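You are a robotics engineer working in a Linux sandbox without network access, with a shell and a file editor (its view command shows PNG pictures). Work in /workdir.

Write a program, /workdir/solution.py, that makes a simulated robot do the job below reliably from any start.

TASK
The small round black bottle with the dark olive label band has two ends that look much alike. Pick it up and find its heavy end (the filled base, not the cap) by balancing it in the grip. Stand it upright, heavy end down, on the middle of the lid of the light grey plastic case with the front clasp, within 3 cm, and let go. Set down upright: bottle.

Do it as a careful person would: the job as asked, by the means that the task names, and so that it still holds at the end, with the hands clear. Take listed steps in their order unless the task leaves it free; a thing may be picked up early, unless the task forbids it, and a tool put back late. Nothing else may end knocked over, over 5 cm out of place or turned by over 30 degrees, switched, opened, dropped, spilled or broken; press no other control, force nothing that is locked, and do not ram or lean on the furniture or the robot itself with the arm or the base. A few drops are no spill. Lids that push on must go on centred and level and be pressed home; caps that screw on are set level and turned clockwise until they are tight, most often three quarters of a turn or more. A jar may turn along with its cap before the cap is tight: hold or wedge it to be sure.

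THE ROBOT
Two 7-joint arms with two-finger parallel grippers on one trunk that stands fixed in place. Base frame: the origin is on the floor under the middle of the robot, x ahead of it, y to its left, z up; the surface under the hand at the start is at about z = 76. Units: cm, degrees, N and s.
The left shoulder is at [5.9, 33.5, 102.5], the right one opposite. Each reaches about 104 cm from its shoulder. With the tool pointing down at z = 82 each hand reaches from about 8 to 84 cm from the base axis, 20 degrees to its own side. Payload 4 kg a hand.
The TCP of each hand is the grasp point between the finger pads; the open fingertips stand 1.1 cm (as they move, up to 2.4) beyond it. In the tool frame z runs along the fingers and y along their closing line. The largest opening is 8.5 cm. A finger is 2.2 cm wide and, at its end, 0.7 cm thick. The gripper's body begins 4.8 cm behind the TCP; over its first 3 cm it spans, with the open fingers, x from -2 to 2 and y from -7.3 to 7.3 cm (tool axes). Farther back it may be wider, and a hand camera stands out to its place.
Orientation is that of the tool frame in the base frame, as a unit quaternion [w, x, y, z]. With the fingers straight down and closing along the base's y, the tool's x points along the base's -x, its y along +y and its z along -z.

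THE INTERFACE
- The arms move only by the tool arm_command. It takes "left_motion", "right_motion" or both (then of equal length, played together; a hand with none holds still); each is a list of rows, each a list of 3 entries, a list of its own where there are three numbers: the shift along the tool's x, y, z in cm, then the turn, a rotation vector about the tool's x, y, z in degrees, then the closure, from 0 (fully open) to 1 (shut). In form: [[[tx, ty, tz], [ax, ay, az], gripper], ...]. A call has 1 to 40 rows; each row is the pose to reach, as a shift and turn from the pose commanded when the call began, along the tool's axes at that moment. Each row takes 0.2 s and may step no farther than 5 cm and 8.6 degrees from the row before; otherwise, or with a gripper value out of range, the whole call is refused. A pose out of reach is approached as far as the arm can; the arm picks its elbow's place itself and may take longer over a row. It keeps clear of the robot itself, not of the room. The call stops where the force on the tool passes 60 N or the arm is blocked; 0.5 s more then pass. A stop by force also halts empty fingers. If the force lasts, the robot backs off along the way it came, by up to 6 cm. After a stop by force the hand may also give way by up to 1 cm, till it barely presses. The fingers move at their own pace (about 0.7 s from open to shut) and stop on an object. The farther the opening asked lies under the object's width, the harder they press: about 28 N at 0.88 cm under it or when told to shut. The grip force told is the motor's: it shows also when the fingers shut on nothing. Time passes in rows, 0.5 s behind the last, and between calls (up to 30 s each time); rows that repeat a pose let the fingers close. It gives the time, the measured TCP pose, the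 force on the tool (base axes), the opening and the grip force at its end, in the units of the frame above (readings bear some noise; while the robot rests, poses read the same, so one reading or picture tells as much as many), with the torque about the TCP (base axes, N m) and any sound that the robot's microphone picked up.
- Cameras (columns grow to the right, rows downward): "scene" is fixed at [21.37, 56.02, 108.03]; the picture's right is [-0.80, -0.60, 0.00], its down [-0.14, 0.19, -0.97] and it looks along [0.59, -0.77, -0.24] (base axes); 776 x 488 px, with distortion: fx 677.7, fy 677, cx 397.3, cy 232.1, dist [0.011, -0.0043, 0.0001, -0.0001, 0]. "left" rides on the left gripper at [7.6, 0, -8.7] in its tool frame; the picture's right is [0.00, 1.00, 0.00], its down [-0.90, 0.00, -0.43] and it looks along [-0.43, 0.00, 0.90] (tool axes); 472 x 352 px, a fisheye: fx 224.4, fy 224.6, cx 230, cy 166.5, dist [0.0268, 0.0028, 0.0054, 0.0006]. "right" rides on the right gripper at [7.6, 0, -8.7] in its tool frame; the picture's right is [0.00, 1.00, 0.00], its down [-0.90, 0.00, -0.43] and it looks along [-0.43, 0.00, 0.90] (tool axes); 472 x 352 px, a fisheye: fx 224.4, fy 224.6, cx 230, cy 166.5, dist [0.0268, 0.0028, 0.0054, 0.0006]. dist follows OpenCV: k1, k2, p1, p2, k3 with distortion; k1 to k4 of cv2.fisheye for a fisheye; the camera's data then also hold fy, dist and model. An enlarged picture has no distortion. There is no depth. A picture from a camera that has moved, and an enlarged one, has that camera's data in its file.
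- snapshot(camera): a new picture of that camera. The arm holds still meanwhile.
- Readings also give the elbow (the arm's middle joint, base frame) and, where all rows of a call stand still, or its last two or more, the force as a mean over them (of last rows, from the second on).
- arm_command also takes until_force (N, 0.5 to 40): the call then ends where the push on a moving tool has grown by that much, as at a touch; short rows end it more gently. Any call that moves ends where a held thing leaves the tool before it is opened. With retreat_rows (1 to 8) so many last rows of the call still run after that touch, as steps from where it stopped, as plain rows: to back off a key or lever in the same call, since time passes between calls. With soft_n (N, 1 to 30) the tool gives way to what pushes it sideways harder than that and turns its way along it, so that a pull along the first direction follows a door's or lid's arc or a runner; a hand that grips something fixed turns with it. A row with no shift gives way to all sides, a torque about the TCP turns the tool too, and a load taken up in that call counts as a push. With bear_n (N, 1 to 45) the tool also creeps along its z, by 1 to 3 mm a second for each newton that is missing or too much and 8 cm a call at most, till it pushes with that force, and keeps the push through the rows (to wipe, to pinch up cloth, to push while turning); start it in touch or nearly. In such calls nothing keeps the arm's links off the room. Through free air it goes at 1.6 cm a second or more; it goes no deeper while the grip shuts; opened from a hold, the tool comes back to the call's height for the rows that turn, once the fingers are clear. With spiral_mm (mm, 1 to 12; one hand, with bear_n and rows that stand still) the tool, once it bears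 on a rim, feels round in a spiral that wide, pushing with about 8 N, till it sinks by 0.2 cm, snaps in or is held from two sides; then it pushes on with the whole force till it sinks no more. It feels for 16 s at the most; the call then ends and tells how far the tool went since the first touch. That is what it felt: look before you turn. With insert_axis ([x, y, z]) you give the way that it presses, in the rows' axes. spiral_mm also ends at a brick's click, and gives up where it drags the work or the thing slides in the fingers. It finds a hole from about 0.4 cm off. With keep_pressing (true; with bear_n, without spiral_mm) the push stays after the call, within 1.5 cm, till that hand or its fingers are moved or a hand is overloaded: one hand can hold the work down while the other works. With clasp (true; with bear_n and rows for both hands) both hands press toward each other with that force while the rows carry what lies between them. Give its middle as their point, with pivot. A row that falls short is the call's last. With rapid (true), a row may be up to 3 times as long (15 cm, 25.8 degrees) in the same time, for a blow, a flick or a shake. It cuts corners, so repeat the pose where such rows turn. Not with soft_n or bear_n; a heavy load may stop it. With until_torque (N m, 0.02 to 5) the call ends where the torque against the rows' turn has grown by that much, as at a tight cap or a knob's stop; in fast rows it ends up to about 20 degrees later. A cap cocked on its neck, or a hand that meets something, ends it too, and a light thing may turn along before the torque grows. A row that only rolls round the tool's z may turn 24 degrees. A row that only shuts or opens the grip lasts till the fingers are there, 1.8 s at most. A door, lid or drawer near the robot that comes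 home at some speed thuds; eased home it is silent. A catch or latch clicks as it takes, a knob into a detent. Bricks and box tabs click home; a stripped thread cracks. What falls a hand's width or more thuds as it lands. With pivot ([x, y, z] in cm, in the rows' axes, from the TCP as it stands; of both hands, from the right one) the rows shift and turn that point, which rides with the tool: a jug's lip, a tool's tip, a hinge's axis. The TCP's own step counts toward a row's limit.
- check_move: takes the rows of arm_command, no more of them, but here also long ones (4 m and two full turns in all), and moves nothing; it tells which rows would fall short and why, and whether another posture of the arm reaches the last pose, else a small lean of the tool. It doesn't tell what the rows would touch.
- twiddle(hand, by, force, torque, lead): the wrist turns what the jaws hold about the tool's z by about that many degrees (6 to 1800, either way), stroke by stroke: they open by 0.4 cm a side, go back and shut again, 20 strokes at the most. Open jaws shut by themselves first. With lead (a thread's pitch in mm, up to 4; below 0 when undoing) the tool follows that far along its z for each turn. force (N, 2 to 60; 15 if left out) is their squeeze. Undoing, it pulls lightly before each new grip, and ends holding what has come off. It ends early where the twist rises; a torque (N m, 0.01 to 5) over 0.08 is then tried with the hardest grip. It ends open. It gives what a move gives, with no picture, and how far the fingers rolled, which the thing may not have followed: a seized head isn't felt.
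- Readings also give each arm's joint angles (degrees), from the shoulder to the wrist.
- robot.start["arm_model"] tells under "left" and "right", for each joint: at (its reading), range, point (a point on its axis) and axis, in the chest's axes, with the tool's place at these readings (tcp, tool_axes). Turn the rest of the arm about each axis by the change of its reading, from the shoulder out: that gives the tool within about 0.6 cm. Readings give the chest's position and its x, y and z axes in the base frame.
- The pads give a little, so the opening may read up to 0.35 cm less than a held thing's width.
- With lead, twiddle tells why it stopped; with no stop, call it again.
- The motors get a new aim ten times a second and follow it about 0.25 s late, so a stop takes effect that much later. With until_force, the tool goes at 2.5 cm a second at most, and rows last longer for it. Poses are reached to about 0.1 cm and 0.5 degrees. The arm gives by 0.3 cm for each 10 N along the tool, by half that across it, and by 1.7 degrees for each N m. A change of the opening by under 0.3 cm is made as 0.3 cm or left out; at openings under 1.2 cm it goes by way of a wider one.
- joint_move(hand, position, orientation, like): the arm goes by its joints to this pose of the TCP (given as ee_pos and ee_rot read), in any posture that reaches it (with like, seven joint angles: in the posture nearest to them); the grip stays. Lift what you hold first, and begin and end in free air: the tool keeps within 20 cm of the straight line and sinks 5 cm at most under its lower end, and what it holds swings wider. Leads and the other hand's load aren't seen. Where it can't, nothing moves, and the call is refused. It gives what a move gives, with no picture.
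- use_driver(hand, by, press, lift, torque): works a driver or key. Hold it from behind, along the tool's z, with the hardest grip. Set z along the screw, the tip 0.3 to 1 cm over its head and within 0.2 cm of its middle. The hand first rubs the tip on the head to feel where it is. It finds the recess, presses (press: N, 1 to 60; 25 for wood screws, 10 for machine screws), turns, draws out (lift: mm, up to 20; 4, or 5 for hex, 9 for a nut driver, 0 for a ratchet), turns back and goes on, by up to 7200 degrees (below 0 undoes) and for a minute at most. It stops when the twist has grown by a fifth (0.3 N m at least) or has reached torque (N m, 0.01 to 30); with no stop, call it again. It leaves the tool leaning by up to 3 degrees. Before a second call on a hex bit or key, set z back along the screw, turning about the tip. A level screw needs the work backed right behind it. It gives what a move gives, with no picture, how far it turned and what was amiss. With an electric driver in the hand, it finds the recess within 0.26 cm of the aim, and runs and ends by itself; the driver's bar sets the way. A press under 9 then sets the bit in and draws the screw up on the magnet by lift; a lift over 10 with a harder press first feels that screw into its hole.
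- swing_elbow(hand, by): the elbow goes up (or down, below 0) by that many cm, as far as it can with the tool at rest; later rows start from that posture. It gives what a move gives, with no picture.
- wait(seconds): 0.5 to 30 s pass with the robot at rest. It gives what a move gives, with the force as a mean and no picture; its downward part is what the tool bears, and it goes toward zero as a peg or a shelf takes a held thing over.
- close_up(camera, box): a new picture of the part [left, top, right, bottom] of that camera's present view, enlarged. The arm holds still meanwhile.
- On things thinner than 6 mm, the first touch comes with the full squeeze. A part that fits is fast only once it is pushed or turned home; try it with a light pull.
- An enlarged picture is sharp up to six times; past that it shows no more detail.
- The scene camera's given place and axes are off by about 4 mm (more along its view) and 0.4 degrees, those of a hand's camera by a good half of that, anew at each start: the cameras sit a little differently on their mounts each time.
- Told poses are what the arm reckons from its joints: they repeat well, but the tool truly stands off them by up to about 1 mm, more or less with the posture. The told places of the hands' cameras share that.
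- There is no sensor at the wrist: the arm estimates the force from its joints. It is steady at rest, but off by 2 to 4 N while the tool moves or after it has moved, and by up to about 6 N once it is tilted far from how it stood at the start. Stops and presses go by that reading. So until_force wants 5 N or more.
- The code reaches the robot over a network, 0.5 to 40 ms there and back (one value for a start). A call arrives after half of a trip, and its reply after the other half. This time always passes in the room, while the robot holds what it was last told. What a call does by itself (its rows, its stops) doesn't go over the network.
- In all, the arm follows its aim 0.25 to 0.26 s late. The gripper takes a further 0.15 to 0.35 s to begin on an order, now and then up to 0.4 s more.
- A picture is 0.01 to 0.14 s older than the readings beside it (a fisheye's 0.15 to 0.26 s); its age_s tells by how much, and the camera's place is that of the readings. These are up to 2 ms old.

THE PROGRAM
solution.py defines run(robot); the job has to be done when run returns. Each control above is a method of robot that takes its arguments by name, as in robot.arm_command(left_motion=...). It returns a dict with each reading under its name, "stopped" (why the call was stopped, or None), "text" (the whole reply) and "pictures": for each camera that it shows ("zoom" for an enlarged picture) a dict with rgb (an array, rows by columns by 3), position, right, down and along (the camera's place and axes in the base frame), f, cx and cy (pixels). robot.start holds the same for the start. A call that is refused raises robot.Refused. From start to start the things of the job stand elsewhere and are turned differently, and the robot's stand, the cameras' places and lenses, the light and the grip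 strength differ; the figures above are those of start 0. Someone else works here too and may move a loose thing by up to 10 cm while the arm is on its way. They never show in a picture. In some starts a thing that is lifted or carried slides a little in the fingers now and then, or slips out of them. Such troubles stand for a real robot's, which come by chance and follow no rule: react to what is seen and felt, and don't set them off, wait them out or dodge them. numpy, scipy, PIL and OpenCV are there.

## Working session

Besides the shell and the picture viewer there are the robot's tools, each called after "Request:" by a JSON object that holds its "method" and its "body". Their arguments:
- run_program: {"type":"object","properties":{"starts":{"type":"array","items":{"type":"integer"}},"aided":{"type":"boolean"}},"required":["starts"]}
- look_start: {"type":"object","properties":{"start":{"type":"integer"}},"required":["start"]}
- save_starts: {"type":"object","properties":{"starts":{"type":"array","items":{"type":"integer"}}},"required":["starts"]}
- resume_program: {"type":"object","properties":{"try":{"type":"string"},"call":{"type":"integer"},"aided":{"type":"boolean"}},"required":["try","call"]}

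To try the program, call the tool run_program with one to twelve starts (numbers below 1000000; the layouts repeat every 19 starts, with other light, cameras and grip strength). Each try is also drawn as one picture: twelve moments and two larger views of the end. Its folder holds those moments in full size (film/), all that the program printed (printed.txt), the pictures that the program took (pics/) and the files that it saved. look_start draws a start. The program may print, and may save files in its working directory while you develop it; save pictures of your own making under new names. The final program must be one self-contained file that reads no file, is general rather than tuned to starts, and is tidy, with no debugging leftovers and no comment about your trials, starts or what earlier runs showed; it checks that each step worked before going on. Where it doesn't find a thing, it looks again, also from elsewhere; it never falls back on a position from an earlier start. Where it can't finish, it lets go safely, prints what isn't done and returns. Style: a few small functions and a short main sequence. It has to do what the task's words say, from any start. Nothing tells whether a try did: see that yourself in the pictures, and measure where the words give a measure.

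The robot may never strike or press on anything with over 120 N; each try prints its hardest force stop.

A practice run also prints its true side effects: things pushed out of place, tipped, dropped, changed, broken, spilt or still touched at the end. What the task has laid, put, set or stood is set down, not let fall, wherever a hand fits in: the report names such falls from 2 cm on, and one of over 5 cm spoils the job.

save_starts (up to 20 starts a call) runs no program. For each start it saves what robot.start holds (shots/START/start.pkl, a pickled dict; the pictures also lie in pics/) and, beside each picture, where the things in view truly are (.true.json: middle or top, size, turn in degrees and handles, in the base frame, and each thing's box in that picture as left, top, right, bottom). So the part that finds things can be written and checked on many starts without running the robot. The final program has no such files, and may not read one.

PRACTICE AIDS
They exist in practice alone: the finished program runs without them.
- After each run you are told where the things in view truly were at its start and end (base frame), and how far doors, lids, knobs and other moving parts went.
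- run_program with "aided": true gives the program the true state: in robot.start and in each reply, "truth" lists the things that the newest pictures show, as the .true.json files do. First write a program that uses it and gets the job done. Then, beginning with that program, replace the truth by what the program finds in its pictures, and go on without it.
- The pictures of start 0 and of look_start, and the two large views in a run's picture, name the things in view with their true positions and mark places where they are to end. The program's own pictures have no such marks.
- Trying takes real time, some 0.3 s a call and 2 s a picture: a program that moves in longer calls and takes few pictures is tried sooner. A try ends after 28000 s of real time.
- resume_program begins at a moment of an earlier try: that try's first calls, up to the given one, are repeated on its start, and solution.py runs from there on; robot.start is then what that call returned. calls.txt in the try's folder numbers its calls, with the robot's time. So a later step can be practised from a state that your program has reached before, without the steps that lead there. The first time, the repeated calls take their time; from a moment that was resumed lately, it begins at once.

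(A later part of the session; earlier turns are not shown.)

View /tmp/a.png

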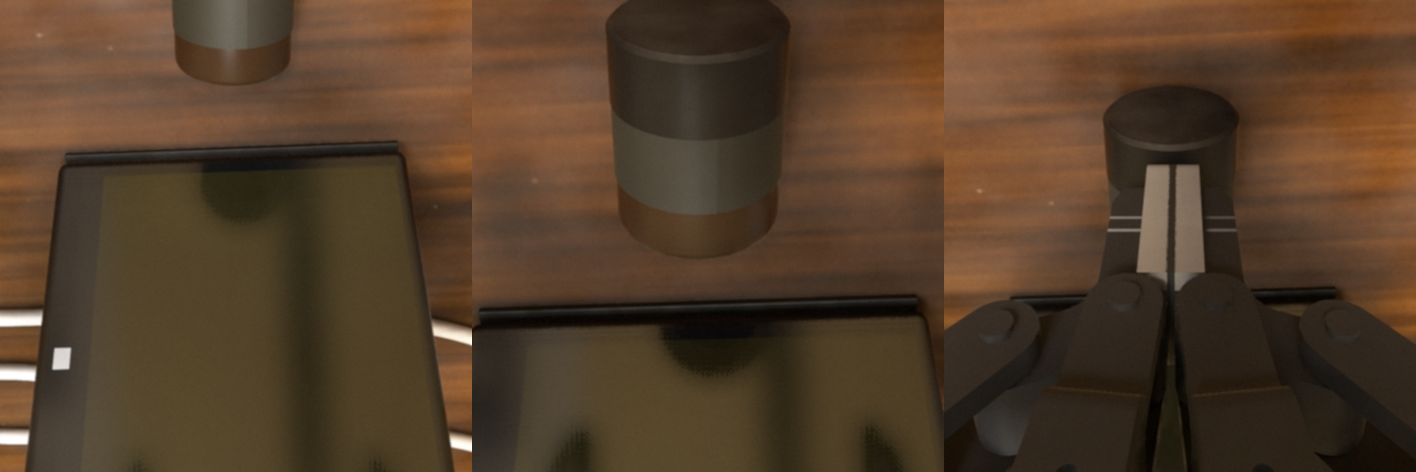

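```bash
cd /workdir/dev && cat > lib.py <<'EOF'
import numpy as np, pickle
from scipy.spatial.transform import Rotation as Rot
np.set_printoptions(precision=3, suppress=True, linewidth=200)
DOWN = np.diag([-1.0, 1.0, -1.0])
def rot(axis, deg):
    return Rot.from_rotvec(np.radians(deg) * np.asarray(axis, float)).as_matrix()
class Arm:
    def __init__(s, robot, hand):
        s.robot, s.hand, s.last, s.grip = robot, hand, robot.start, 0.0
        s.p, s.Rc = s.pos, s.R
    def read(s, k): return np.array(s.last[f"{s.hand}_{k}"], float)
    @property
    def pos(s): return s.read("ee_pos")
    @property
    def R(s):
        w, x, y, z = s.read("ee_rot"); return Rot.from_quat([x, y, z, w]).as_matrix()
    def rows(s, rows, **kw):
        s.last = s.robot.arm_command(**{f"{s.hand}_motion": rows}, **kw)
        if s.last["stopped"]: s.p, s.Rc = s.pos, s.R
        else:
            s.p = s.p + s.Rc @ np.array(rows[-1][0]); s.Rc = s.Rc @ Rot.from_rotvec(np.radians(rows[-1][1])).as_matrix()
        return s.last
    def move(s, pos=None, R=None, grip=None, step=3.0, turn=7.0, hold=0, **kw):
        p0, R0 = s.p, s.Rc
        pos = p0 if pos is None else np.asarray(pos, float); R = R0 if R is None else R
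        if grip is not None: s.grip = float(grip)
        d = R0.T @ (pos - p0); rv = np.degrees(Rot.from_matrix(R0.T @ R).as_rotvec())
        n = int(min(40-hold,max(1, np.ceil(np.linalg.norm(d) / step), np.ceil(np.linalg.norm(rv) / turn))))
        rows = [[(d * k / n).tolist(), (rv * k / n).tolist(), s.grip] for k in range(1, n + 1)]
        return s.rows(rows + [rows[-1]] * hold, **kw)
    def fingers(s, grip, n=1):
        s.grip = float(grip)
        return s.rows([[[0, 0, 0], [0, 0, 0], s.grip]] * n)
    def wait(s, t):
        s.last = s.robot.wait(seconds=t); return s.last
    def show(s, tag=""):
        print(tag, "t", s.last["t"], "p", s.pos, "F", s.last.get(f"{s.hand}_mean force", s.read("force")), "M", s.read("moment"), "w", s.read("width"), "gf", s.read("grip_force"), s.last["stopped"] or "")
def truth(r):
    return {t["name"]: t for t in r.get("truth", [])}
def bottle(robot, cam="right"):
    T = truth(robot.snapshot(camera=cam))
    if "flux bottle" not in T: return None
    b = T["flux bottle"]; c = T.get("flux bottle cap", {"centre": None})
    return b["centre"], c["centre"], b["tilt"], b["yaw"]
EOF
cat > e2.py <<'EOF'
def run(robot):
    a = Arm(robot, "right")
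    T = truth(robot.start)
    b = np.array(T["flux bottle"]["centre"]); c = np.array(T["flux bottle cap"]["centre"])
    u = (b - c); u[2] = 0; u /= np.linalg.norm(u)
    mid = b - 0.2 * u
    R = rot([0, 0, 1], -3) @ DOWN
    a.move(mid + [0, 0, 8], R)
    for g in (0.2,0.4,0.5,0.6,0.7,0.8,0.7,0.6,0.5,0.6,0.59,0.58,0.57,0.56,0.5,0.0):
        a.fingers(g); print(g, a.read("width"), a.read("grip_force"), end=" | ")
    print(bottle(robot))
    a.move(mid + [0, 0, 0.9], R, hold=2); a.show("down")
    for g in np.arange(0.59, 0.66, 0.004):
        a.fingers(0.5); a.fingers(g); a.wait(0.5); print(round(g,3), a.read("width"), a.read("grip_force"), end=" | ")
    print()
    a.fingers(0.5)
    for k in range(3):
        a.move(mid + [0, 0, 0.9], R, hold=2)
        a.fingers(1.0); a.show("shut")
        a.move(mid + [0, 0, 1.4], R, step=0.2, hold=2); a.show("up"); print(bottle(robot))
        for t in (5, 5): a.wait(t); a.show("full")
        a.fingers(0.55)
        for t in (5, 5): a.wait(t); a.show("empty")
        print(bottle(robot))
EOF
cat lib.py e2.py > ../solution.py
```

```text
(no output)
```

Request:
{"method": "run_program", "body": {"starts": [1], "aided": true}}

```text
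start 1: the program ran to its end; ended at 176 s after 104 calls; force stops 0; side effects: none; picture: runs/003_start1/film.png
truly, at the start (base frame, cm): flux bottle middle [63.1, -11.6, 77.6], turned -93.0 degrees; socket set case middle [66.3, 8.6, 78.0], turned -106.0 degrees; flux bottle cap middle [61.5, -11.5, 77.7], turned -93.0 degrees; desk display middle [72.0, -12.0, 81.0], turned -91.0 degrees; extension cord middle [82.0, -20.3, 76.4]; string light bundle middle [84.6, -46.2, 78.2], turned -78.0 degrees; extension cord socket middle [89.2, -29.3, 77.2], turned 20.0 degrees; extension cord middle [86.0, -6.6, 76.6]; loyalty card middle [82.4, 26.4, 76.0], turned -101.0 degrees; screw bag middle [84.5, 8.9, 76.5], its own corners [[79.8, 7.5, 76.5], [85.9, 4.2, 76.4], [89.0, 10.1, 76.5], [83.1, 13.3, 76.6]], 100% lying open; white dimmer knob middle [89.2, 17.6, 81.4], turned to 0.0 degrees (shut 0.0, open 300.0)
truly, at the end (base frame, cm): flux bottle middle [63.3, -11.7, 77.7], turned -92.0 degrees; socket set case middle [66.3, 8.6, 78.0], turned -106.0 degrees; flux bottle cap middle [61.7, -11.6, 77.7], turned -92.0 degrees; desk display middle [72.0, -12.0, 81.0], turned -91.0 degrees; extension cord middle [82.0, -20.3, 76.4]; extension cord middle [86.0, -6.6, 76.6]; long screwdriver middle [92.4, 3.0, 77.1], turned 67.0 degrees; screw bag middle [84.5, 8.9, 76.5], its own corners [[79.8, 7.5, 76.5], [85.9, 4.2, 76.4], [89.0, 10.1, 76.5], [83.1, 13.3, 76.6]], 100% lying open; extension cord socket middle [89.2, -29.3, 77.2], turned 20.0 degrees; wire stripper middle [94.6, -0.1, 76.5], turned 68.0 degrees; wire stripper handle middle [95.6, -2.9, 76.5], turned to 0.0 degrees (shut 0.0, open 18.0); spinner wheel middle [99.3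, -6.6, 76.7], turned to -0.0 degrees (shut 0.0, open 360.0); fidget spinner middle [99.3, -6.6, 76.7], turned 14.0 degrees; cord label card middle [100.4, -14.4, 76.0], its own corners [[96.9, -10.9, 76.0], [96.5, -17.4, 76.0], [103.9, -17.9, 76.0], [104.3, -11.4, 76.0]], 100% lying open; white metal box middle [89.3, 16.8, 78.0], turned -82.0 degrees; white dimmer middle [89.2, 17.6, 79.3], turned -82.0 degrees
truly, parts that move: white dimmer knob turns from 0 (shut) to 300 (open) degrees: 0 at the start, 0 to 0 on the way, 0 at the end; wire stripper handle turns from 0 (shut) to 18 (open) degrees: 0 at the start, 0 to 0 on the way, 0 at the end; near clamp screw turns from 720 (shut) to 0 (open) degrees: 0 at the start, 0 to 0 on the way, 0 at the end; clamp strap slides from 2 (shut) to 0 (open) mm: 0.1 at the start, 0.1 to 0.1 on the way, 0.1 at the end; spinner wheel turns from 0 (shut) to 360 (open) degrees: -0 at the start, -0 to -0 on the way, -0 at the end
], [61.5, -11.5, 77.7], 89, -93.0)
down t 20.7 p [ 62.9  -11.55  78.51] F [0.66, -0.59, 1.13] M [ 0.03  0.2  -0.09] w 8.52 gf 0.1 
0.59 3.53 0.0 | 0.594 3.43 0.1 | 0.598 3.43 0.0 | 0.602 3.43 0.1 | 0.606 3.31 0.3 | 0.61 3.31 0.1 | 0.614 3.31 0.1 | 0.618 3.29 1.0 | 0.622 3.29 2.0 | 0.626 3.29 2.1 | 0.63 3.29 2.2 | 0.634 3.29 2.1 | 0.638 3.29 3.5 | 0.642 3.29 4.3 | 0.646 3.29 3.6 | 0.65 3.29 5.7 | 0.654 3.29 18.8 | 0.658 3.29 18.9 | 
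shut t 97.0 p [ 62.89 -11.55  78.46] F [0.3, 0.14, -0.97] M [-0.09  0.33 -0.05] w 3.29 gf 19.5 
up t 98.5 p [ 62.91 -11.57  79.  ] F [-0.84, -1.11, -1.74] M [0.3  0.22 0.01] w 3.29 gf 20.2 
([63.1, -11.6, 78.2], [61.5, -11.5, 78.2], 89, -93.0)
full t 104.0 p [ 62.9  -11.57  78.98] F [-0.74, -1.34, -1.81] M [0.31 0.22 0.01] w 3.29 gf 19.6 
full t 109.5 p [ 62.9  -11.57  78.98] F [-0.77, -1.32, -1.8] M [0.28 0.2  0.01] w 3.29 gf 19.5 
empty t 116.2 p [ 62.9  -11.57  78.98] F [-0.79, -1.36, -0.89] M [0.28 0.2  0.01] w 3.79 gf 0.1 
empty t 121.7 p [ 62.9  -11.57  78.98] F [-0.78, -1.38, -0.89] M [0.29 0.21 0.01] w 3.79 gf 0.0 
([63.4, -11.6, 77.7], [61.8, -11.6, 77.7], 90, -93.0)
shut t 123.9 p [ 62.92 -11.55  78.47] F [-0.58, -1.11, 1.22] M [ 0.32 -0.02 -0.02] w 3.24 gf 19.3 
up t 125.4 p [ 62.94 -11.62  79.01] F [-0.58, -0.33, -0.54] M [-0.01 -0.09 -0.03] w 3.24 gf 20.2 
([63.5, -11.6, 78.2], [61.9, -11.5, 78.2], 89, -93.0)
full t 130.9 p [ 62.94 -11.62  78.99] F [-0.44, -0.12, -0.59] M [ 0.   -0.1  -0.03] w 3.24 gf 19.5 
full t 136.4 p [ 62.94 -11.62  78.99] F [-0.43, -0.13, -0.6] M [ 0.   -0.09 -0.02] w 3.24 gf 19.4 
empty t 143.5 p [ 62.94 -11.62  79.  ] F [-0.45, -0.15, 0.26] M [-0.01 -0.11 -0.02] w 3.79 gf 0.0 
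empty t 149.0 p [ 62.94 -11.62  78.99] F [-0.47, -0.14, 0.25] M [ 0.   -0.13 -0.01] w 3.79 gf 0.1 
([63.3, -11.8, 77.6], [61.7, -11.7, 77.7], 89, -93.0)
shut t 151.2 p [ 62.97 -11.61  78.49] F [0.03, 1.98, 1.66] M [-0.42  0.2   0.14] w 3.29 gf 19.6 
up t 152.7 p [ 62.94 -11.6   79.01] F [0.41, -0.65, 0.93] M [0.05 0.21 0.18] w 3.29 gf 19.8 
([63.3, -11.6, 78.2], [61.7, -11.5, 78.2], 89, -94.0)
full t 158.2 p [ 62.93 -11.6   79.  ] F [0.35, -0.62, 0.79] M [0.05 0.21 0.18] w 3.29 gf 19.7 
full t 163.8 p [ 62.93 -11.6   79.  ] F [0.33, -0.61, 0.77] M [0.06 0.22 0.17] w 3.29 gf 19.4 
empty t 170.7 p [ 62.93 -11.6   79.  ] F [0.35, -0.58, 1.64] M [0.06 0.21 0.17] w 3.79 gf 0.1 
empty t 176.2 p [ 62.93 -11.6   79.  ] F [0.37, -0.57, 1.6] M [0.05 0.23 0.17] w 3.79 gf 0.2 
([63.3, -11.7, 77.7], [61.7, -11.6, 77.7], 90, -92.0)
```

```bash
cd /workdir/dev && cat > e3.py <<'EOF'
def mids(robot):
    b, c, tilt, yaw = bottle(robot)
    b, c = np.array(b), np.array(c)
    u = b - c; u /= np.linalg.norm(u)
    return b - 0.2 * u
def run(robot):
    a = Arm(robot, "right")
    T = truth(robot.start)
    b = np.array(T["flux bottle"]["centre"])
    R = rot([0, 0, 1], -3) @ DOWN
    a.move(b + [0, 0, 8], R, grip=0.4)
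    for g in (0.614, 0.618, 0.622, 0.63, 0.64):
        mid = mids(robot); mid[2] = 77.65
        a.move(mid + [0, 0, 0.9], R, hold=2)
        a.fingers(g); a.wait(0.5); a.show(f"pinch {g}")
        a.move(mid + [0, 0, 1.9], R, step=0.1, hold=2); a.show("up"); print(bottle(robot))
        a.wait(3); print(bottle(robot))
        a.move(mid + [0, 0, 0.9], R, step=0.2, hold=2)
        a.fingers(0.4)
    data = []
    for k in range(3):
        mid = mids(robot); mid[2] = 77.65
        a.move(mid + [0, 0, 0.9], R, hold=2)
        a.fingers(1.0)
        a.move(mid + [0, 0, 1.2], R, step=0.2, hold=2); a.wait(3); a.show("up"); print(bottle(robot))
        for ph in (0, 1):
            for i in range(20):
                a.wait(0.5); data.append([k, ph, a.last["t"], *a.read("force"), *a.read("moment"), *a.last["left_moment"]])
            a.fingers(0.5)
    np.save("data.npy", np.array(data))
    for i in range(3):
        r = robot.check_move(right_motion=[[[0,0,0],[0,0,0],0.5]]); print(r["text"])
    print(robot.snapshot(camera="right")["text"])
EOF
cat lib.py e3.py > ../solution.py
```

```text
(no output)
```

Request:
{"method": "run_program", "body": {"starts": [1], "aided": true}}

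```text
start 1: the program ran to its end; ended at 220 s after 199 calls; force stops 0; side effects: none; picture: runs/004_start1/film.png
truly, at the start (base frame, cm): flux bottle middle [63.1, -11.6, 77.6], turned -93.0 degrees; socket set case middle [66.3, 8.6, 78.0], turned -106.0 degrees; flux bottle cap middle [61.5, -11.5, 77.7], turned -93.0 degrees; desk display middle [72.0, -12.0, 81.0], turned -91.0 degrees; extension cord middle [82.0, -20.3, 76.4]; string light bundle middle [84.6, -46.2, 78.2], turned -78.0 degrees; extension cord socket middle [89.2, -29.3, 77.2], turned 20.0 degrees; extension cord middle [86.0, -6.6, 76.6]; loyalty card middle [82.4, 26.4, 76.0], turned -101.0 degrees; screw bag middle [84.5, 8.9, 76.5], its own corners [[79.8, 7.5, 76.5], [85.9, 4.2, 76.4], [89.0, 10.1, 76.5], [83.1, 13.3, 76.6]], 100% lying open; white dimmer knob middle [89.2, 17.6, 81.4], turned to 0.0 degrees (shut 0.0, open 300.0)
truly, at the end (base frame, cm): flux bottle middle [63.0, -11.8, 77.7], turned -92.0 degrees; socket set case middle [66.3, 8.6, 78.0], turned -106.0 degrees; flux bottle cap middle [61.4, -11.7, 77.7], turned -92.0 degrees; desk display middle [72.0, -12.0, 81.0], turned -91.0 degrees; extension cord middle [82.0, -20.3, 76.4]; extension cord middle [86.0, -6.6, 76.6]; long screwdriver middle [92.4, 3.0, 77.1], turned 67.0 degrees; screw bag middle [84.5, 8.9, 76.5], its own corners [[79.8, 7.5, 76.5], [85.9, 4.2, 76.4], [89.0, 10.1, 76.5], [83.1, 13.3, 76.6]], 100% lying open; extension cord socket middle [89.2, -29.3, 77.2], turned 20.0 degrees; wire stripper middle [94.6, -0.1, 76.5], turned 68.0 degrees; wire stripper handle middle [95.6, -2.9, 76.5], turned to 0.0 degrees (shut 0.0, open 18.0); spinner wheel middle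 [99.3, -6.6, 76.7], turned to -0.0 degrees (shut 0.0, open 360.0); fidget spinner middle [99.3, -6.6, 76.7], turned 14.0 degrees; cord label card middle [100.4, -14.4, 76.0], its own corners [[96.9, -10.9, 76.0], [96.5, -17.4, 76.0], [103.9, -17.9, 76.0], [104.3, -11.4, 76.0]], 100% lying open; white metal box middle [89.3, 16.8, 78.0], turned -82.0 degrees; white dimmer middle [89.2, 17.6, 79.3], turned -82.0 degrees
truly, parts that move: white dimmer knob turns from 0 (shut) to 300 (open) degrees: 0 at the start, 0 to 0 on the way, 0 at the end; wire stripper handle turns from 0 (shut) to 18 (open) degrees: 0 at the start, 0 to 0 on the way, 0 at the end; near clamp screw turns from 720 (shut) to 0 (open) degrees: 0 at the start, 0 to 0 on the way, 0 at the end; clamp strap slides from 2 (shut) to 0 (open) mm: 0.1 at the start, 0.1 to 0.1 on the way, 0.1 at the end; spinner wheel turns from 0 (shut) to 360 (open) degrees: -0 at the start, -0 to -0 on the way, -0 at the end
pinch 0.614 t 5.8 p [ 62.83 -11.57  78.52] F [-0.76, -0.31, 1.19] M [ 0.12 -0.04  0.24] w 3.31 gf 0.3 
up t 8.7 p [ 62.91 -11.65  79.49] F [1.78, 2.03, -0.16] M [-0.11  0.42  0.  ] w 3.31 gf 0.3 
([63.1, -11.6, 77.7], [61.5, -11.5, 77.7], 89, -92.0)
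([63.1, -11.6, 77.7], [61.5, -11.5, 77.7], 89, -92.0)
pinch 0.618 t 18.7 p [ 62.92 -11.59  78.52] F [-0.07, 0.45, -0.27] M [-0.18  0.21  0.13] w 3.29 gf 0.8 
up t 21.6 p [ 62.91 -11.63  79.54] F [-0.77, 0.27, 0.24] M [ 0.03  0.12 -0.06] w 3.29 gf 0.9 
([63.1, -11.6, 78.1], [61.6, -11.5, 78.5], 76, -89.0)
([63.1, -11.6, 78.1], [61.6, -11.5, 78.5], 76, -89.0)
pinch 0.622 t 31.6 p [ 62.88 -11.61  78.56] F [0.38, -1.16, -0.76] M [ 0.11  0.23 -0.15] w 3.29 gf 1.4 
up t 34.5 p [ 62.87 -11.59  79.48] F [0.47, 1.76, 0.17] M [-0.21  0.29 -0.08] w 3.29 gf 1.8 
([63.0, -11.6, 78.5], [61.4, -11.5, 78.6], 87, -92.0)
([63.0, -11.6, 78.5], [61.4, -11.5, 78.6], 87, -92.0)
pinch 0.63 t 44.7 p [ 62.93 -11.54  78.58] F [1.44, -1.04, 2.78] M [0.02 0.29 0.12] w 3.29 gf 2.6 
up t 47.6 p [ 62.92 -11.6   79.51] F [-0.46, -1.0, -0.28] M [0.15 0.18 0.03] w 3.29 gf 2.3 
([63.1, -11.6, 78.5], [61.5, -11.5, 78.6], 87, -92.0)
([63.1, -11.6, 78.5], [61.5, -11.5, 78.6], 87, -92.0)
pinch 0.64 t 62.0 p [ 62.9  -11.59  78.56] F [0.33, 0.45, 0.08] M [ 0.    0.3  -0.02] w 3.29 gf 4.4 
up t 64.9 p [ 62.88 -11.57  79.55] F [-0.01, -1.2, -1.28] M [ 0.08  0.2  -0.05] w 3.29 gf 3.4 
([63.1, -11.6, 78.6], [61.5, -11.5, 78.7], 89, -92.0)
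([63.1, -11.6, 78.6], [61.5, -11.5, 78.7], 89, -92.0)
up t 78.7 p [ 62.88 -11.61  78.83] F [0.17, -0.58, -0.01] M [ 0.23  0.33 -0.04] w 3.29 gf 20.5 
([63.1, -11.6, 77.9], [61.5, -11.5, 78.0], 89, -93.0)
up t 128.5 p [ 62.83 -11.7   78.82] F [-1.1, -0.13, 0.79] M [ 0.13 -0.04 -0.08] w 3.29 gf 19.9 
([63.0, -11.7, 77.9], [61.4, -11.6, 77.9], 89, -92.0)
up t 178.2 p [ 62.78 -11.71  78.77] F [-1.63, 1.43, -1.65] M [-0.22 -0.04  0.1 ] w 3.29 gf 19.7 
([63.0, -11.7, 77.9], [61.4, -11.6, 77.9], 90, -93.0)
every row is in reach
every row is in reach
every row is in reach
taken
```

```bash
cd /workdir/runs/004_start1; python3 -c "
import numpy as np
np.set_printoptions(precision=4, suppress=True, linewidth=200)
d=np.load('data.npy')
for k in range(3):
    for ph in (0,1):
        e=d[(d[:,0]==k)&(d[:,1]==ph)]
        print(k,ph,e[:,3:].mean(0),e[:,3:].std(0)[:6]); print((e[:,7]*100).round().astype(int))
"
```

```text
0 0 [ 0.175  -0.605  -0.005   0.227   0.3375 -0.0395  0.2075 -0.1905  0.113 ] [0.0536 0.0497 0.0218 0.0078 0.0083 0.0038]
[32 34 33 34 34 33 33 33 33 33 34 33 34 34 34 35 34 35 35 35]
0 1 [ 0.15   -0.595   0.855   0.2195  0.3355 -0.041   0.195  -0.1905  0.105 ] [0.05   0.0497 0.0497 0.0074 0.0074 0.003 ]
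[35 33 34 33 34 34 34 33 33 33 34 34 35 34 34 33 33 32 33 33]
1 0 [-1.1    -0.14    0.76    0.128  -0.0585 -0.072   0.214  -0.206   0.1095] [0.     0.049  0.0583 0.004  0.0057 0.004 ]
[-5 -5 -5 -5 -5 -6 -6 -6 -6 -6 -6 -6 -6 -6 -6 -6 -6 -7 -7 -6]
1 1 [-1.11   -0.155   1.595   0.1285 -0.0605 -0.066   0.235  -0.1995  0.118 ] [0.0436 0.0497 0.0497 0.0073 0.008  0.0049]
[-7 -8 -6 -6 -6 -6 -6 -5 -6 -7 -6 -6 -6 -5 -7 -7 -6 -5 -5 -5]
2 0 [-1.6     1.47   -1.68   -0.2325 -0.035   0.0905  0.2325 -0.1855  0.1215] [0.0316 0.0458 0.051  0.0062 0.005  0.005 ]
[-4 -3 -3 -4 -3 -3 -4 -3 -4 -4 -3 -4 -3 -4 -4 -3 -4 -4 -3 -3]
2 1 [-1.7    -0.415   1.675  -0.055   0.056   0.04    0.231  -0.1785  0.113 ] [0.0447 0.0357 0.0433 0.0067 0.0058 0.0032]
[6 7 5 5 5 6 6 6 5 5 6 6 5 5 6 6 5 6 5 6]
```

```bash
cd /workdir/dev && cat >> lib.py <<'EOF'
def att(az, lean, roll):
    return rot([0,0,1], az) @ rot([0,1,0], -lean) @ DOWN @ rot([0,0,1], roll)
def glide(a, pos, A0, A1, step=3.0, turn=7.0):
    A0, A1 = np.array(A0, float), np.array(A1, float); p0 = a.p.copy(); pos = np.array(pos, float)
    n = int(max(1, np.ceil(np.linalg.norm(pos - p0) / step), np.ceil(np.abs(A1 - A0).sum() / turn)))
    poses = [(p0 + (pos - p0) * k / n, att(*(A0 + (A1 - A0) * k / n))) for k in range(1, n + 1)]
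    for i in range(0, n, 20):
        rows = [[(a.Rc.T @ (p - a.p)).tolist(), np.degrees(Rot.from_matrix(a.Rc.T @ R).as_rotvec()).tolist(), a.grip] for p, R in poses[i:i+20]]
        a.rows(rows)
        if a.last["stopped"]: print("STOP", a.last["stopped"]); return False
    return True
def bpose(r):
    T = truth(r)
    if "flux bottle" not in T or "flux bottle cap" not in T: return None
    b = np.array(T["flux bottle"]["centre"]); c = np.array(T["flux bottle cap"]["centre"])
    az = T["flux bottle"]["yaw"] + 90; tilt = T["flux bottle"]["tilt"]
    u = b - c; u /= np.linalg.norm(u)
    return b - 0.2 * u, az, tilt, u
def pinch(a, force, g0):
    g = g0
    for i in range(6):
        a.fingers(0.55); a.fingers(g); a.wait(0.5)
        f = float(a.read("grip_force"))
        if abs(f - force) <= 0.15 * force + 0.05: break
        g += (force - f) / 220 
    return g, f, i + 1
EOF
cat > e4.py <<'EOF'
def run(robot):
    a = Arm(robot, "right"); l = Arm(robot, "left")
    l.move([40, 42, 105])
    mid, az, tilt, u = bpose(robot.start)
    A = (az, 45, 180)
    glide(a, mid + [-8, 0, 16], (0, 0, 0), A); a.show("look"); print(a.last["right_joint angles"])
    robot.snapshot(camera="right")
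    a.move(mid + [-1, 0, 7], grip=0.3)
    g = 0.62
    for dip, force, off in [(0.4,1.0,0),(0.4,1.5,0),(0.4,2.2,0),(0.4,3.0,0),(0.4,1.5,0.3),(0.4,1.5,0.6),(0.4,1.5,0.9),(0.4,1.5,1.2),(0.4,1.5,-0.3),(0.7,1.0,0),(0.7,1.5,0),(0.7,2.2,0),(0.2,1.5,0),(0.2,2.5,0)]:
        mid, az, tilt, u = bpose(robot.snapshot(camera="right"))
        if tilt < 80: print("not lying", tilt); break
        R = att(az, 45, 180); e = np.array([np.cos(np.radians(az)), np.sin(np.radians(az)), 0])
        mid[2] = 77.66
        p = mid + off * e - [0, 0, dip] - R @ [-1.1, 0, 2.3]
        a.move(p + [0, 0, 0.6], R); a.move(p, R, step=0.3, hold=2)
        g, f, n = pinch(a, force, 0.612 + force / 190)
        w = a.read("width"); m0 = bpose(robot.snapshot(camera="right"))
        out = []
        for h in (0.6, 1.2):
            a.move(p + [0, 0, h], step=0.1, hold=2)
            m = bpose(robot.close_up(camera="right", box=[150, 110, 310, 270])); out.append(((m[0] - m0[0]).round(1).tolist(), int(m[2] if m[3][2] < 0.02 else 180 - m[2]), float(a.read("grip_force"))))
        a.move(p, step=0.15, hold=2)
        a.fingers(0.3)
        print(f"dip {dip} F {force} off {off}: g {g:.4f} f {f} n {n} w {w}", out)
        a.move(p + [0, 0, 3])
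EOF
cat lib.py e4.py > ../solution.py
```

```text
(no output)
```

Request:
{"method": "run_program", "body": {"starts": [1], "aided": true}}

```text
start 1: the program ran to its end; ended at 365 s after 324 calls; force stops 0; side effects: none; picture: runs/005_start1/film.png
truly, at the start (base frame, cm): flux bottle middle [63.1, -11.6, 77.6], turned -93.0 degrees; socket set case middle [66.3, 8.6, 78.0], turned -106.0 degrees; flux bottle cap middle [61.5, -11.5, 77.7], turned -93.0 degrees; desk display middle [72.0, -12.0, 81.0], turned -91.0 degrees; extension cord middle [82.0, -20.3, 76.4]; string light bundle middle [84.6, -46.2, 78.2], turned -78.0 degrees; extension cord socket middle [89.2, -29.3, 77.2], turned 20.0 degrees; extension cord middle [86.0, -6.6, 76.6]; loyalty card middle [82.4, 26.4, 76.0], turned -101.0 degrees; screw bag middle [84.5, 8.9, 76.5], its own corners [[79.8, 7.5, 76.5], [85.9, 4.2, 76.4], [89.0, 10.1, 76.5], [83.1, 13.3, 76.6]], 100% lying open; white dimmer knob middle [89.2, 17.6, 81.4], turned to 0.0 degrees (shut 0.0, open 300.0)
truly, at the end (base frame, cm): flux bottle middle [63.1, -11.1, 77.6], turned -93.0 degrees; socket set case middle [66.3, 8.6, 78.0], turned -106.0 degrees; flux bottle cap middle [61.5, -11.0, 77.7], turned -93.0 degrees; desk display middle [72.0, -12.0, 81.0], turned -91.0 degrees; extension cord middle [82.0, -20.3, 76.4]; extension cord middle [86.0, -6.6, 76.6]; long screwdriver middle [92.4, 3.0, 77.1], turned 67.0 degrees; screw bag middle [84.5, 8.9, 76.5], its own corners [[79.8, 7.5, 76.5], [85.9, 4.2, 76.4], [89.0, 10.1, 76.5], [83.1, 13.3, 76.6]], 100% lying open; mounting screw middle [85.2, 7.8, 76.2], turned 18.0 degrees; mounting screw middle [84.7, 8.7, 76.3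], turned 13.0 degrees; mounting screw middle [84.3, 9.7, 76.3], turned 6.0 degrees; extension cord socket middle [89.2, -29.3, 77.2], turned 20.0 degrees; wire stripper middle [94.6, -0.1, 76.5], turned 68.0 degrees; near clamp screw middle [89.0, 10.8, 78.7], turned to 0.0 degrees (shut 720.0, open 0.0); wire stripper handle middle [95.6, -2.9, 76.5], turned to 0.0 degrees (shut 0.0, open 18.0); clamp strap middle [90.2, 10.9, 78.5], slid to 0.01 (shut 0.2, open 0.0)
truly, parts that move: white dimmer knob turns from 0 (shut) to 300 (open) degrees: 0 at the start, 0 to 0 on the way, 0 at the end; near clamp screw turns from 720 (shut) to 0 (open) degrees: 0 at the start, 0 to 0 on the way, 0 at the end; clamp strap slides from 2 (shut) to 0 (open) mm: 0.1 at the start, 0.1 to 0.1 on the way, 0.1 at the end; wire stripper handle turns from 0 (shut) to 18 (open) degrees: 0 at the start, 0 to 0 on the way, 0 at the end; spinner wheel turns from 0 (shut) to 360 (open) degrees: -0 at the start, -0 to -0 on the way, -0 at the end
look t 10.2 p [ 54.88 -11.59  93.58] F [-2.2  0.7 -1.8] M [-0.09 -0.19 -0.06] w 8.52 gf 0.1 
[40.5, 23.7, 1.1, 120.8, 91.5, 28.2, -124.8]
dip 0.4 F 1.0 off 0: g 0.6227 f 1.4 n 6 w 3.29 [([0.0, 0.0, 0.6], 89, 1.7), ([-0.0, 0.0, 1.2], 89, 1.4)]
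dip 0.4 F 1.5 off 0: g 0.6276 f 1.6 n 4 w 3.29 [([-0.0, 0.0, 0.7], 89, 2.0), ([-0.0, 0.0, 1.2], 89, 1.7)]
dip 0.4 F 2.2 off 0: g 0.6309 f 2.0 n 2 w 3.29 [([-0.1, 0.0, 0.7], 89, 1.2), ([0.0, 0.0, 1.2], 89, 0.8)]
dip 0.4 F 3.0 off 0: g 0.6364 f 3.7 n 6 w 3.29 [([-0.1, 0.0, 0.6], 89, 3.5), ([-0.0, 0.0, 1.2], 89, 3.8)]
dip 0.4 F 1.5 off 0.3: g 0.6249 f 1.6 n 2 w 3.24 [([0.0, -0.1, 0.6], 89, 1.5), ([0.0, -0.1, 1.2], 89, 1.2)]
dip 0.4 F 1.5 off 0.6: g 0.6294 f 1.4 n 3 w 3.24 [([-0.0, 0.0, 0.6], 90, 2.2), ([-0.0, 0.0, 1.1], 90, 1.8)]
dip 0.4 F 1.5 off 0.9: g 0.6253 f 2.1 n 6 w 3.24 [([-0.0, 0.0, 0.6], 89, 1.5), ([-0.0, 0.0, 1.2], 89, 1.7)]
dip 0.4 F 1.5 off 1.2: g 0.6317 f 1.6 n 6 w 3.24 [([-0.1, 0.0, 0.4], 93, 1.9), ([-0.1, 0.0, 1.1], 87, 1.2)]
dip 0.4 F 1.5 off -0.3: g 0.6226 f 1.5 n 2 w 3.29 [([0.0, 0.0, 0.4], 80, 2.1), ([0.0, 0.0, 1.0], 79, 1.8)]
dip 0.7 F 1.0 off 0: g 0.6204 f 0.8 n 4 w 3.29 [([-0.1, -0.1, -0.0], 89, 0.1), ([-0.1, -0.1, -0.0], 89, 0.0)]
dip 0.7 F 1.5 off 0: g 0.6244 f 1.5 n 2 w 3.29 [([0.0, -0.0, 0.5], 85, 1.4), ([0.0, -0.0, 1.1], 85, 1.9)]
dip 0.7 F 2.2 off 0: g 0.6363 f 2.2 n 3 w 3.29 [([0.0, 0.0, 0.6], 87, 2.1), ([0.0, 0.0, 1.2], 87, 1.8)]
dip 0.2 F 1.5 off 0: g 0.6299 f 0.0 n 6 w 3.29 [([0.0, 0.0, 0.0], 89, 0.0), ([0.0, 0.0, 0.0], 89, 0.0)]
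dip 0.2 F 2.5 off 0: g 0.6315 f 2.1 n 3 w 3.29 [([-0.0, 0.1, 0.6], 89, 2.3), ([-0.0, 0.1, 1.2], 89, 2.4)]
```

```bash
cd /workdir/runs/005_start1; ls pics | grep png | tr '\n' ' '; cat > /workdir/dev/mont.py <<'EOF'
import sys
from PIL import Image
def mont(files, out, cols=4, w=None):
    ims=[Image.open(f).convert('RGB') for f in files]
    if w: ims=[i.resize((w,int(i.height*w/i.width))) for i in ims]
    W=max(i.width for i in ims); H=max(i.height for i in ims)
    M=Image.new('RGB',(W*min(cols,len(ims)),H*((len(ims)+cols-1)//cols)))
    for k,i in enumerate(ims): M.paste(i,(W*(k%cols),H*(k//cols)))
    M.save(out)
if __name__=='__main__': mont(sys.argv[3:], '/tmp/a.png', int(sys.argv[1]), int(sys.argv[2]) or None)
EOF
R=($(ls pics/*_right.png)); Z=($(ls pics/*_zoom.png)); python3 /workdir/dev/mont.py 3 0 ${R[1]} ${R[2]} ${R[3]} ${Z[1]} ${Z[17]} ${Z[19]}
```

```text
000_left.png 000_right.png 000_scene.png 005_right.png 007_right.png 032_right.png 035_zoom.png 037_zoom.png 042_right.png 060_right.png 062_zoom.png 065_zoom.png 069_right.png 080_right.png 082_zoom.png 085_zoom.png 089_right.png 116_right.png 118_zoom.png 120_zoom.png 125_right.png 135_right.png 137_zoom.png 140_zoom.png 144_right.png 158_right.png 160_zoom.png 162_zoom.png 167_right.png 190_right.png 192_zoom.png 194_zoom.png 199_right.png 222_right.png 224_zoom.png 226_zoom.png 230_right.png 240_right.png 242_zoom.png 245_zoom.png 249_right.png 265_right.png 267_zoom.png 269_zoom.png 274_right.png 283_right.png 285_zoom.png 288_zoom.png 292_right.png 305_right.png 307_zoom.png 309_zoom.png 314_right.png 336_right.png 338_zoom.png 340_zoom.png 344_right.png 357_right.png 359_zoom.png 361_zoom.png 
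```

View /tmp/a.png

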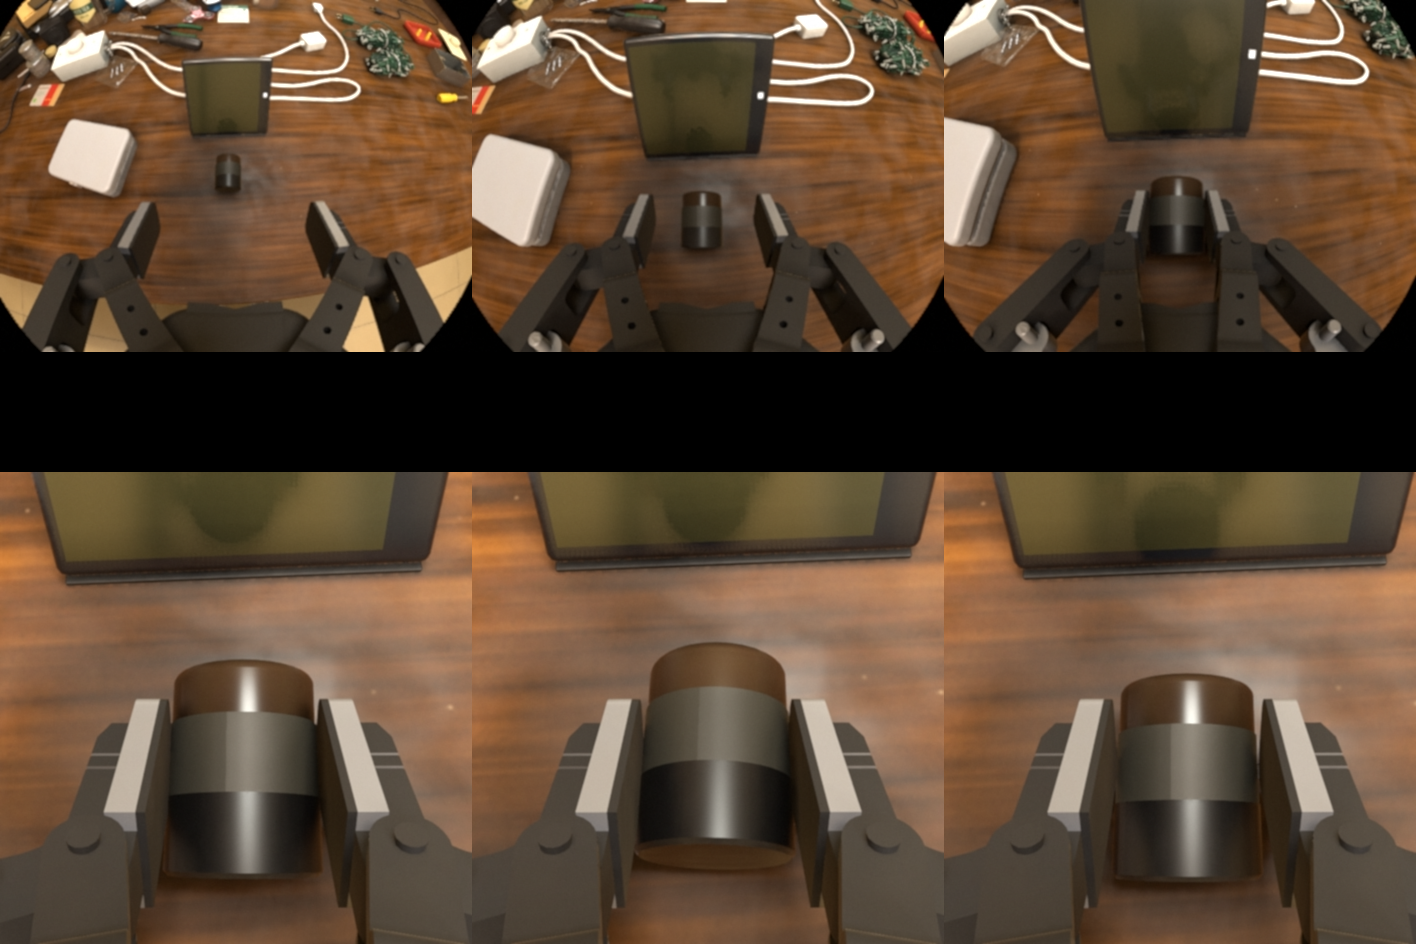

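```bash
cd /workdir/runs/005_start1; cat pics/035_zoom.json pics/032_right.json; python3 -c "
import json,numpy as np
c=json.load(open('pics/037_zoom.json'))
# ray in tool axes
Rt=np.array([[0,1,0],[-0.902,0,-0.431],[-0.431,0,0.902]])
for u,v in [(168,228),(318,228),(137,355),(357,355)]:
    d=Rt.T@np.array([(u-c['cx'])/c['f'],(v-c['cy'])/c['f'],1])
    t=(1.1-7.6)/d[0]; print(np.array([7.6,0,-8.7])+t*d)
"
cd /workdir/dev; cat > e5.py <<'EOF'
def run(robot):
    a = Arm(robot, "right"); l = Arm(robot, "left")
    l.move([40, 42, 105])
    mid, az, tilt, u = bpose(robot.start)
    A = (az, 45, 180)
    glide(a, mid + [-8, 0, 16], (0, 0, 0), A)
    a.move(mid + [-1, 0, 5], grip=0.45)
    robot.snapshot(camera="right")
    first = True
    for dip, off in [(0.3,0),(0.3,0.4),(0.3,0.8),(0.3,1.2),(0.3,1.6),(0.3,-0.4),(0.0,0),(0.7,0)]:
      for g in (0.614,0.618,0.621,0.624,0.627,0.631):
        mid, az, tilt, u = bpose(a.last)
        if tilt < 80: print("not lying", tilt); return
        R = att(az, 45, 180); e = np.array([np.cos(np.radians(az)), np.sin(np.radians(az)), 0])
        mid[2] = 77.66
        p = mid + off * e - [0, 0, dip] - R @ [-1.1, 0, 2.3]
        a.move(p, R, step=0.5, hold=2)
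        a.fingers(g); a.wait(0.5); f = float(a.read("grip_force"))
        if first and g == 0.624:
            first = False
            print([float(a.wait(0.5)["right_grip_force"]) for i in range(12)])
        w = a.read("width"); m0 = bpose(a.last); err = (a.pos - p).round(2)
        a.move(p + [0, 0, 1.0], step=0.1, hold=2)
        m = bpose(a.last); f2 = float(a.read("grip_force"))
        a.move(p, step=0.25, hold=1)
        a.fingers(0.5)
        print(f"d{dip} o{off} g{g} f {f} {f2} w {w} dz {(m[0] - m0[0])[2]:.1f} sink {90 - int(m[2] if m[3][2] < 0.02 else 180 - m[2])}")
EOF
cat lib.py e5.py > ../solution.py
```

```text
{"position": [61.17, -11.49, 91.84], "right": [-0.0493, -0.9988, 0.002], "down": [-0.9406, 0.0458, -0.3364], "along": [0.336, -0.0184, -0.9417], "f": 591.8, "cx": 235.8, "cy": 162.6, "age_s": 0.169}{"position": [61.2, -11.46, 91.22], "right": [-0.0495, -0.9988, 0.0023], "down": [-0.9405, 0.046, -0.3367], "along": [0.3361, -0.0189, -0.9417], "f": 224.4, "cx": 230.0, "cy": 166.5, "fy": 224.6, "dist": [0.0268, 0.0028, 0.0054, 0.0006], "model": "fisheye", "age_s": 0.168}[ 1.1        -1.40325024  1.76469108]
[1.1        1.70128569 1.76469108]
[ 1.1        -1.49832972 -1.86229043]
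[ 1.1         1.838032   -1.86229043]
```

Request:
{"method": "run_program", "body": {"starts": [1], "aided": true}}

```text
start 1: the program ran to its end; ended at 449 s after 305 calls; force stops 0; side effects: none; picture: runs/006_start1/film.png
truly, at the start (base frame, cm): flux bottle middle [63.1, -11.6, 77.6], turned -93.0 degrees; socket set case middle [66.3, 8.6, 78.0], turned -106.0 degrees; flux bottle cap middle [61.5, -11.5, 77.7], turned -93.0 degrees; desk display middle [72.0, -12.0, 81.0], turned -91.0 degrees; extension cord middle [82.0, -20.3, 76.4]; string light bundle middle [84.6, -46.2, 78.2], turned -78.0 degrees; extension cord socket middle [89.2, -29.3, 77.2], turned 20.0 degrees; extension cord middle [86.0, -6.6, 76.6]; loyalty card middle [82.4, 26.4, 76.0], turned -101.0 degrees; screw bag middle [84.5, 8.9, 76.5], its own corners [[79.8, 7.5, 76.5], [85.9, 4.2, 76.4], [89.0, 10.1, 76.5], [83.1, 13.3, 76.6]], 100% lying open; white dimmer knob middle [89.2, 17.6, 81.4], turned to 0.0 degrees (shut 0.0, open 300.0)
truly, at the end (base frame, cm): flux bottle middle [62.9, -10.2, 77.6], turned -92.0 degrees; socket set case middle [66.3, 8.6, 78.0], turned -106.0 degrees; flux bottle cap middle [61.3, -10.2, 77.7], turned -92.0 degrees; desk display middle [72.0, -12.0, 81.0], turned -91.0 degrees; extension cord middle [82.0, -20.3, 76.4]; extension cord middle [86.0, -6.6, 76.6]; long screwdriver middle [92.4, 3.0, 77.1], turned 67.0 degrees; screw bag middle [84.5, 8.9, 76.5], its own corners [[79.8, 7.5, 76.5], [85.9, 4.2, 76.4], [89.0, 10.1, 76.5], [83.1, 13.3, 76.6]], 100% lying open; mounting screw middle [85.2, 7.8, 76.2], turned 18.0 degrees; mounting screw middle [84.7, 8.7, 76.3], turned 13.0 degrees;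 mounting screw middle [84.3, 9.7, 76.3], turned 6.0 degrees; wire stripper middle [94.6, -0.1, 76.5], turned 68.0 degrees; extension cord socket middle [89.2, -29.3, 77.2], turned 20.0 degrees; near clamp screw middle [89.0, 10.8, 78.7], turned to 0.0 degrees (shut 720.0, open 0.0); wire stripper handle middle [95.6, -2.9, 76.5], turned to 0.0 degrees (shut 0.0, open 18.0); clamp strap middle [90.2, 10.9, 78.5], slid to 0.01 (shut 0.2, open 0.0)
truly, parts that move: white dimmer knob turns from 0 (shut) to 300 (open) degrees: 0 at the start, 0 to 0 on the way, 0 at the end; near clamp screw turns from 720 (shut) to 0 (open) degrees: 0 at the start, 0 to 0 on the way, 0 at the end; clamp strap slides from 2 (shut) to 0 (open) mm: 0.1 at the start, 0.1 to 0.1 on the way, 0.1 at the end; wire stripper handle turns from 0 (shut) to 18 (open) degrees: 0 at the start, 0 to 0 on the way, 0 at the end; spinner wheel turns from 0 (shut) to 360 (open) degrees: -0 at the start, -0 to -0 on the way, -0 at the end
d0.3 o0 g0.614 f 0.1 0.0 w 3.31 dz 0.0 sink 1
d0.3 o0 g0.618 f 0.7 0.0 w 3.29 dz 0.0 sink 1
d0.3 o0 g0.621 f 0.2 0.0 w 3.29 dz 0.0 sink 1
[1.4, 2.1, 1.8, 1.2, 1.4, 1.8, 1.6, 1.2, 1.7, 1.6, 1.8, 1.5]
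d0.3 o0 g0.624 f 1.5 1.4 w 3.29 dz 1.0 sink 1
d0.3 o0 g0.627 f 16.9 17.2 w 3.29 dz 0.9 sink 1
d0.3 o0 g0.631 f 2.4 2.6 w 3.29 dz 0.9 sink 1
d0.3 o0.4 g0.614 f 0.2 0.0 w 3.24 dz 0.0 sink 1
d0.3 o0.4 g0.618 f 0.0 0.0 w 3.24 dz 0.0 sink 1
d0.3 o0.4 g0.621 f 0.7 0.0 w 3.29 dz 0.0 sink 1
d0.3 o0.4 g0.624 f 1.3 1.0 w 3.24 dz 1.0 sink 1
d0.3 o0.4 g0.627 f 1.9 2.1 w 3.24 dz 1.1 sink 1
d0.3 o0.4 g0.631 f 1.9 2.1 w 3.24 dz 1.1 sink 1
d0.3 o0.8 g0.614 f 0.1 0.0 w 3.31 dz 0.0 sink 1
d0.3 o0.8 g0.618 f 0.1 0.1 w 3.24 dz 0.0 sink 1
d0.3 o0.8 g0.621 f 0.1 0.1 w 3.24 dz 0.0 sink 1
d0.3 o0.8 g0.624 f 0.1 0.1 w 3.24 dz 0.0 sink 1
d0.3 o0.8 g0.627 f 1.0 1.3 w 3.24 dz 1.0 sink -1
d0.3 o0.8 g0.631 f 1.9 2.0 w 3.24 dz 1.0 sink 1
d0.3 o1.2 g0.614 f 0.1 0.0 w 3.31 dz 0.0 sink 1
d0.3 o1.2 g0.618 f 0.1 0.0 w 3.24 dz 0.0 sink 1
d0.3 o1.2 g0.621 f 0.3 0.0 w 3.24 dz 0.0 sink 1
d0.3 o1.2 g0.624 f 0.0 0.0 w 3.24 dz 0.0 sink 1
d0.3 o1.2 g0.627 f 1.3 1.6 w 3.24 dz 1.0 sink 2
d0.3 o1.2 g0.631 f 2.2 1.7 w 3.24 dz 0.9 sink 5
d0.3 o1.6 g0.614 f 0.1 0.1 w 3.31 dz 0.0 sink 1
d0.3 o1.6 g0.618 f 0.2 0.1 w 3.24 dz 0.0 sink 1
d0.3 o1.6 g0.621 f 0.2 0.0 w 3.24 dz 0.0 sink 1
d0.3 o1.6 g0.624 f 0.6 0.0 w 3.24 dz 0.0 sink 1
d0.3 o1.6 g0.627 f 2.2 2.1 w 3.24 dz 0.5 sink 15
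d0.3 o1.6 g0.631 f 2.1 1.9 w 3.24 dz 0.5 sink 16
d0.3 o-0.4 g0.614 f 0.0 0.1 w 3.31 dz 0.0 sink 1
d0.3 o-0.4 g0.618 f 1.4 1.1 w 3.29 dz 0.7 sink 20
d0.3 o-0.4 g0.621 f 0.1 0.1 w 3.29 dz 0.0 sink 1
d0.3 o-0.4 g0.624 f 1.8 1.7 w 3.29 dz 0.7 sink 21
d0.3 o-0.4 g0.627 f 1.9 1.7 w 3.29 dz 0.8 sink 9
d0.3 o-0.4 g0.631 f 1.7 1.6 w 3.29 dz 0.9 sink 1
d0.0 o0 g0.614 f 0.7 0.0 w 3.29 dz 0.0 sink 1
d0.0 o0 g0.618 f 0.2 0.1 w 3.29 dz 0.0 sink 1
d0.0 o0 g0.621 f 0.0 0.1 w 3.29 dz 0.0 sink 1
d0.0 o0 g0.624 f 1.0 1.7 w 3.24 dz 1.1 sink 1
d0.0 o0 g0.627 f 0.6 0.0 w 3.24 dz -0.0 sink 1
d0.0 o0 g0.631 f 2.1 1.8 w 3.24 dz 1.1 sink 1
d0.7 o0 g0.614 f 0.0 0.1 w 3.31 dz 0.0 sink 1
d0.7 o0 g0.618 f 0.8 0.5 w 3.29 dz 0.7 sink 19
d0.7 o0 g0.621 f 0.1 0.2 w 3.29 dz 0.0 sink 1
d0.7 o0 g0.624 f 1.7 1.2 w 3.29 dz 0.9 sink 11
d0.7 o0 g0.627 f 1.9 1.8 w 3.29 dz 1.0 sink 1
d0.7 o0 g0.631 f 2.2 1.5 w 3.29 dz 1.0 sink 1
```

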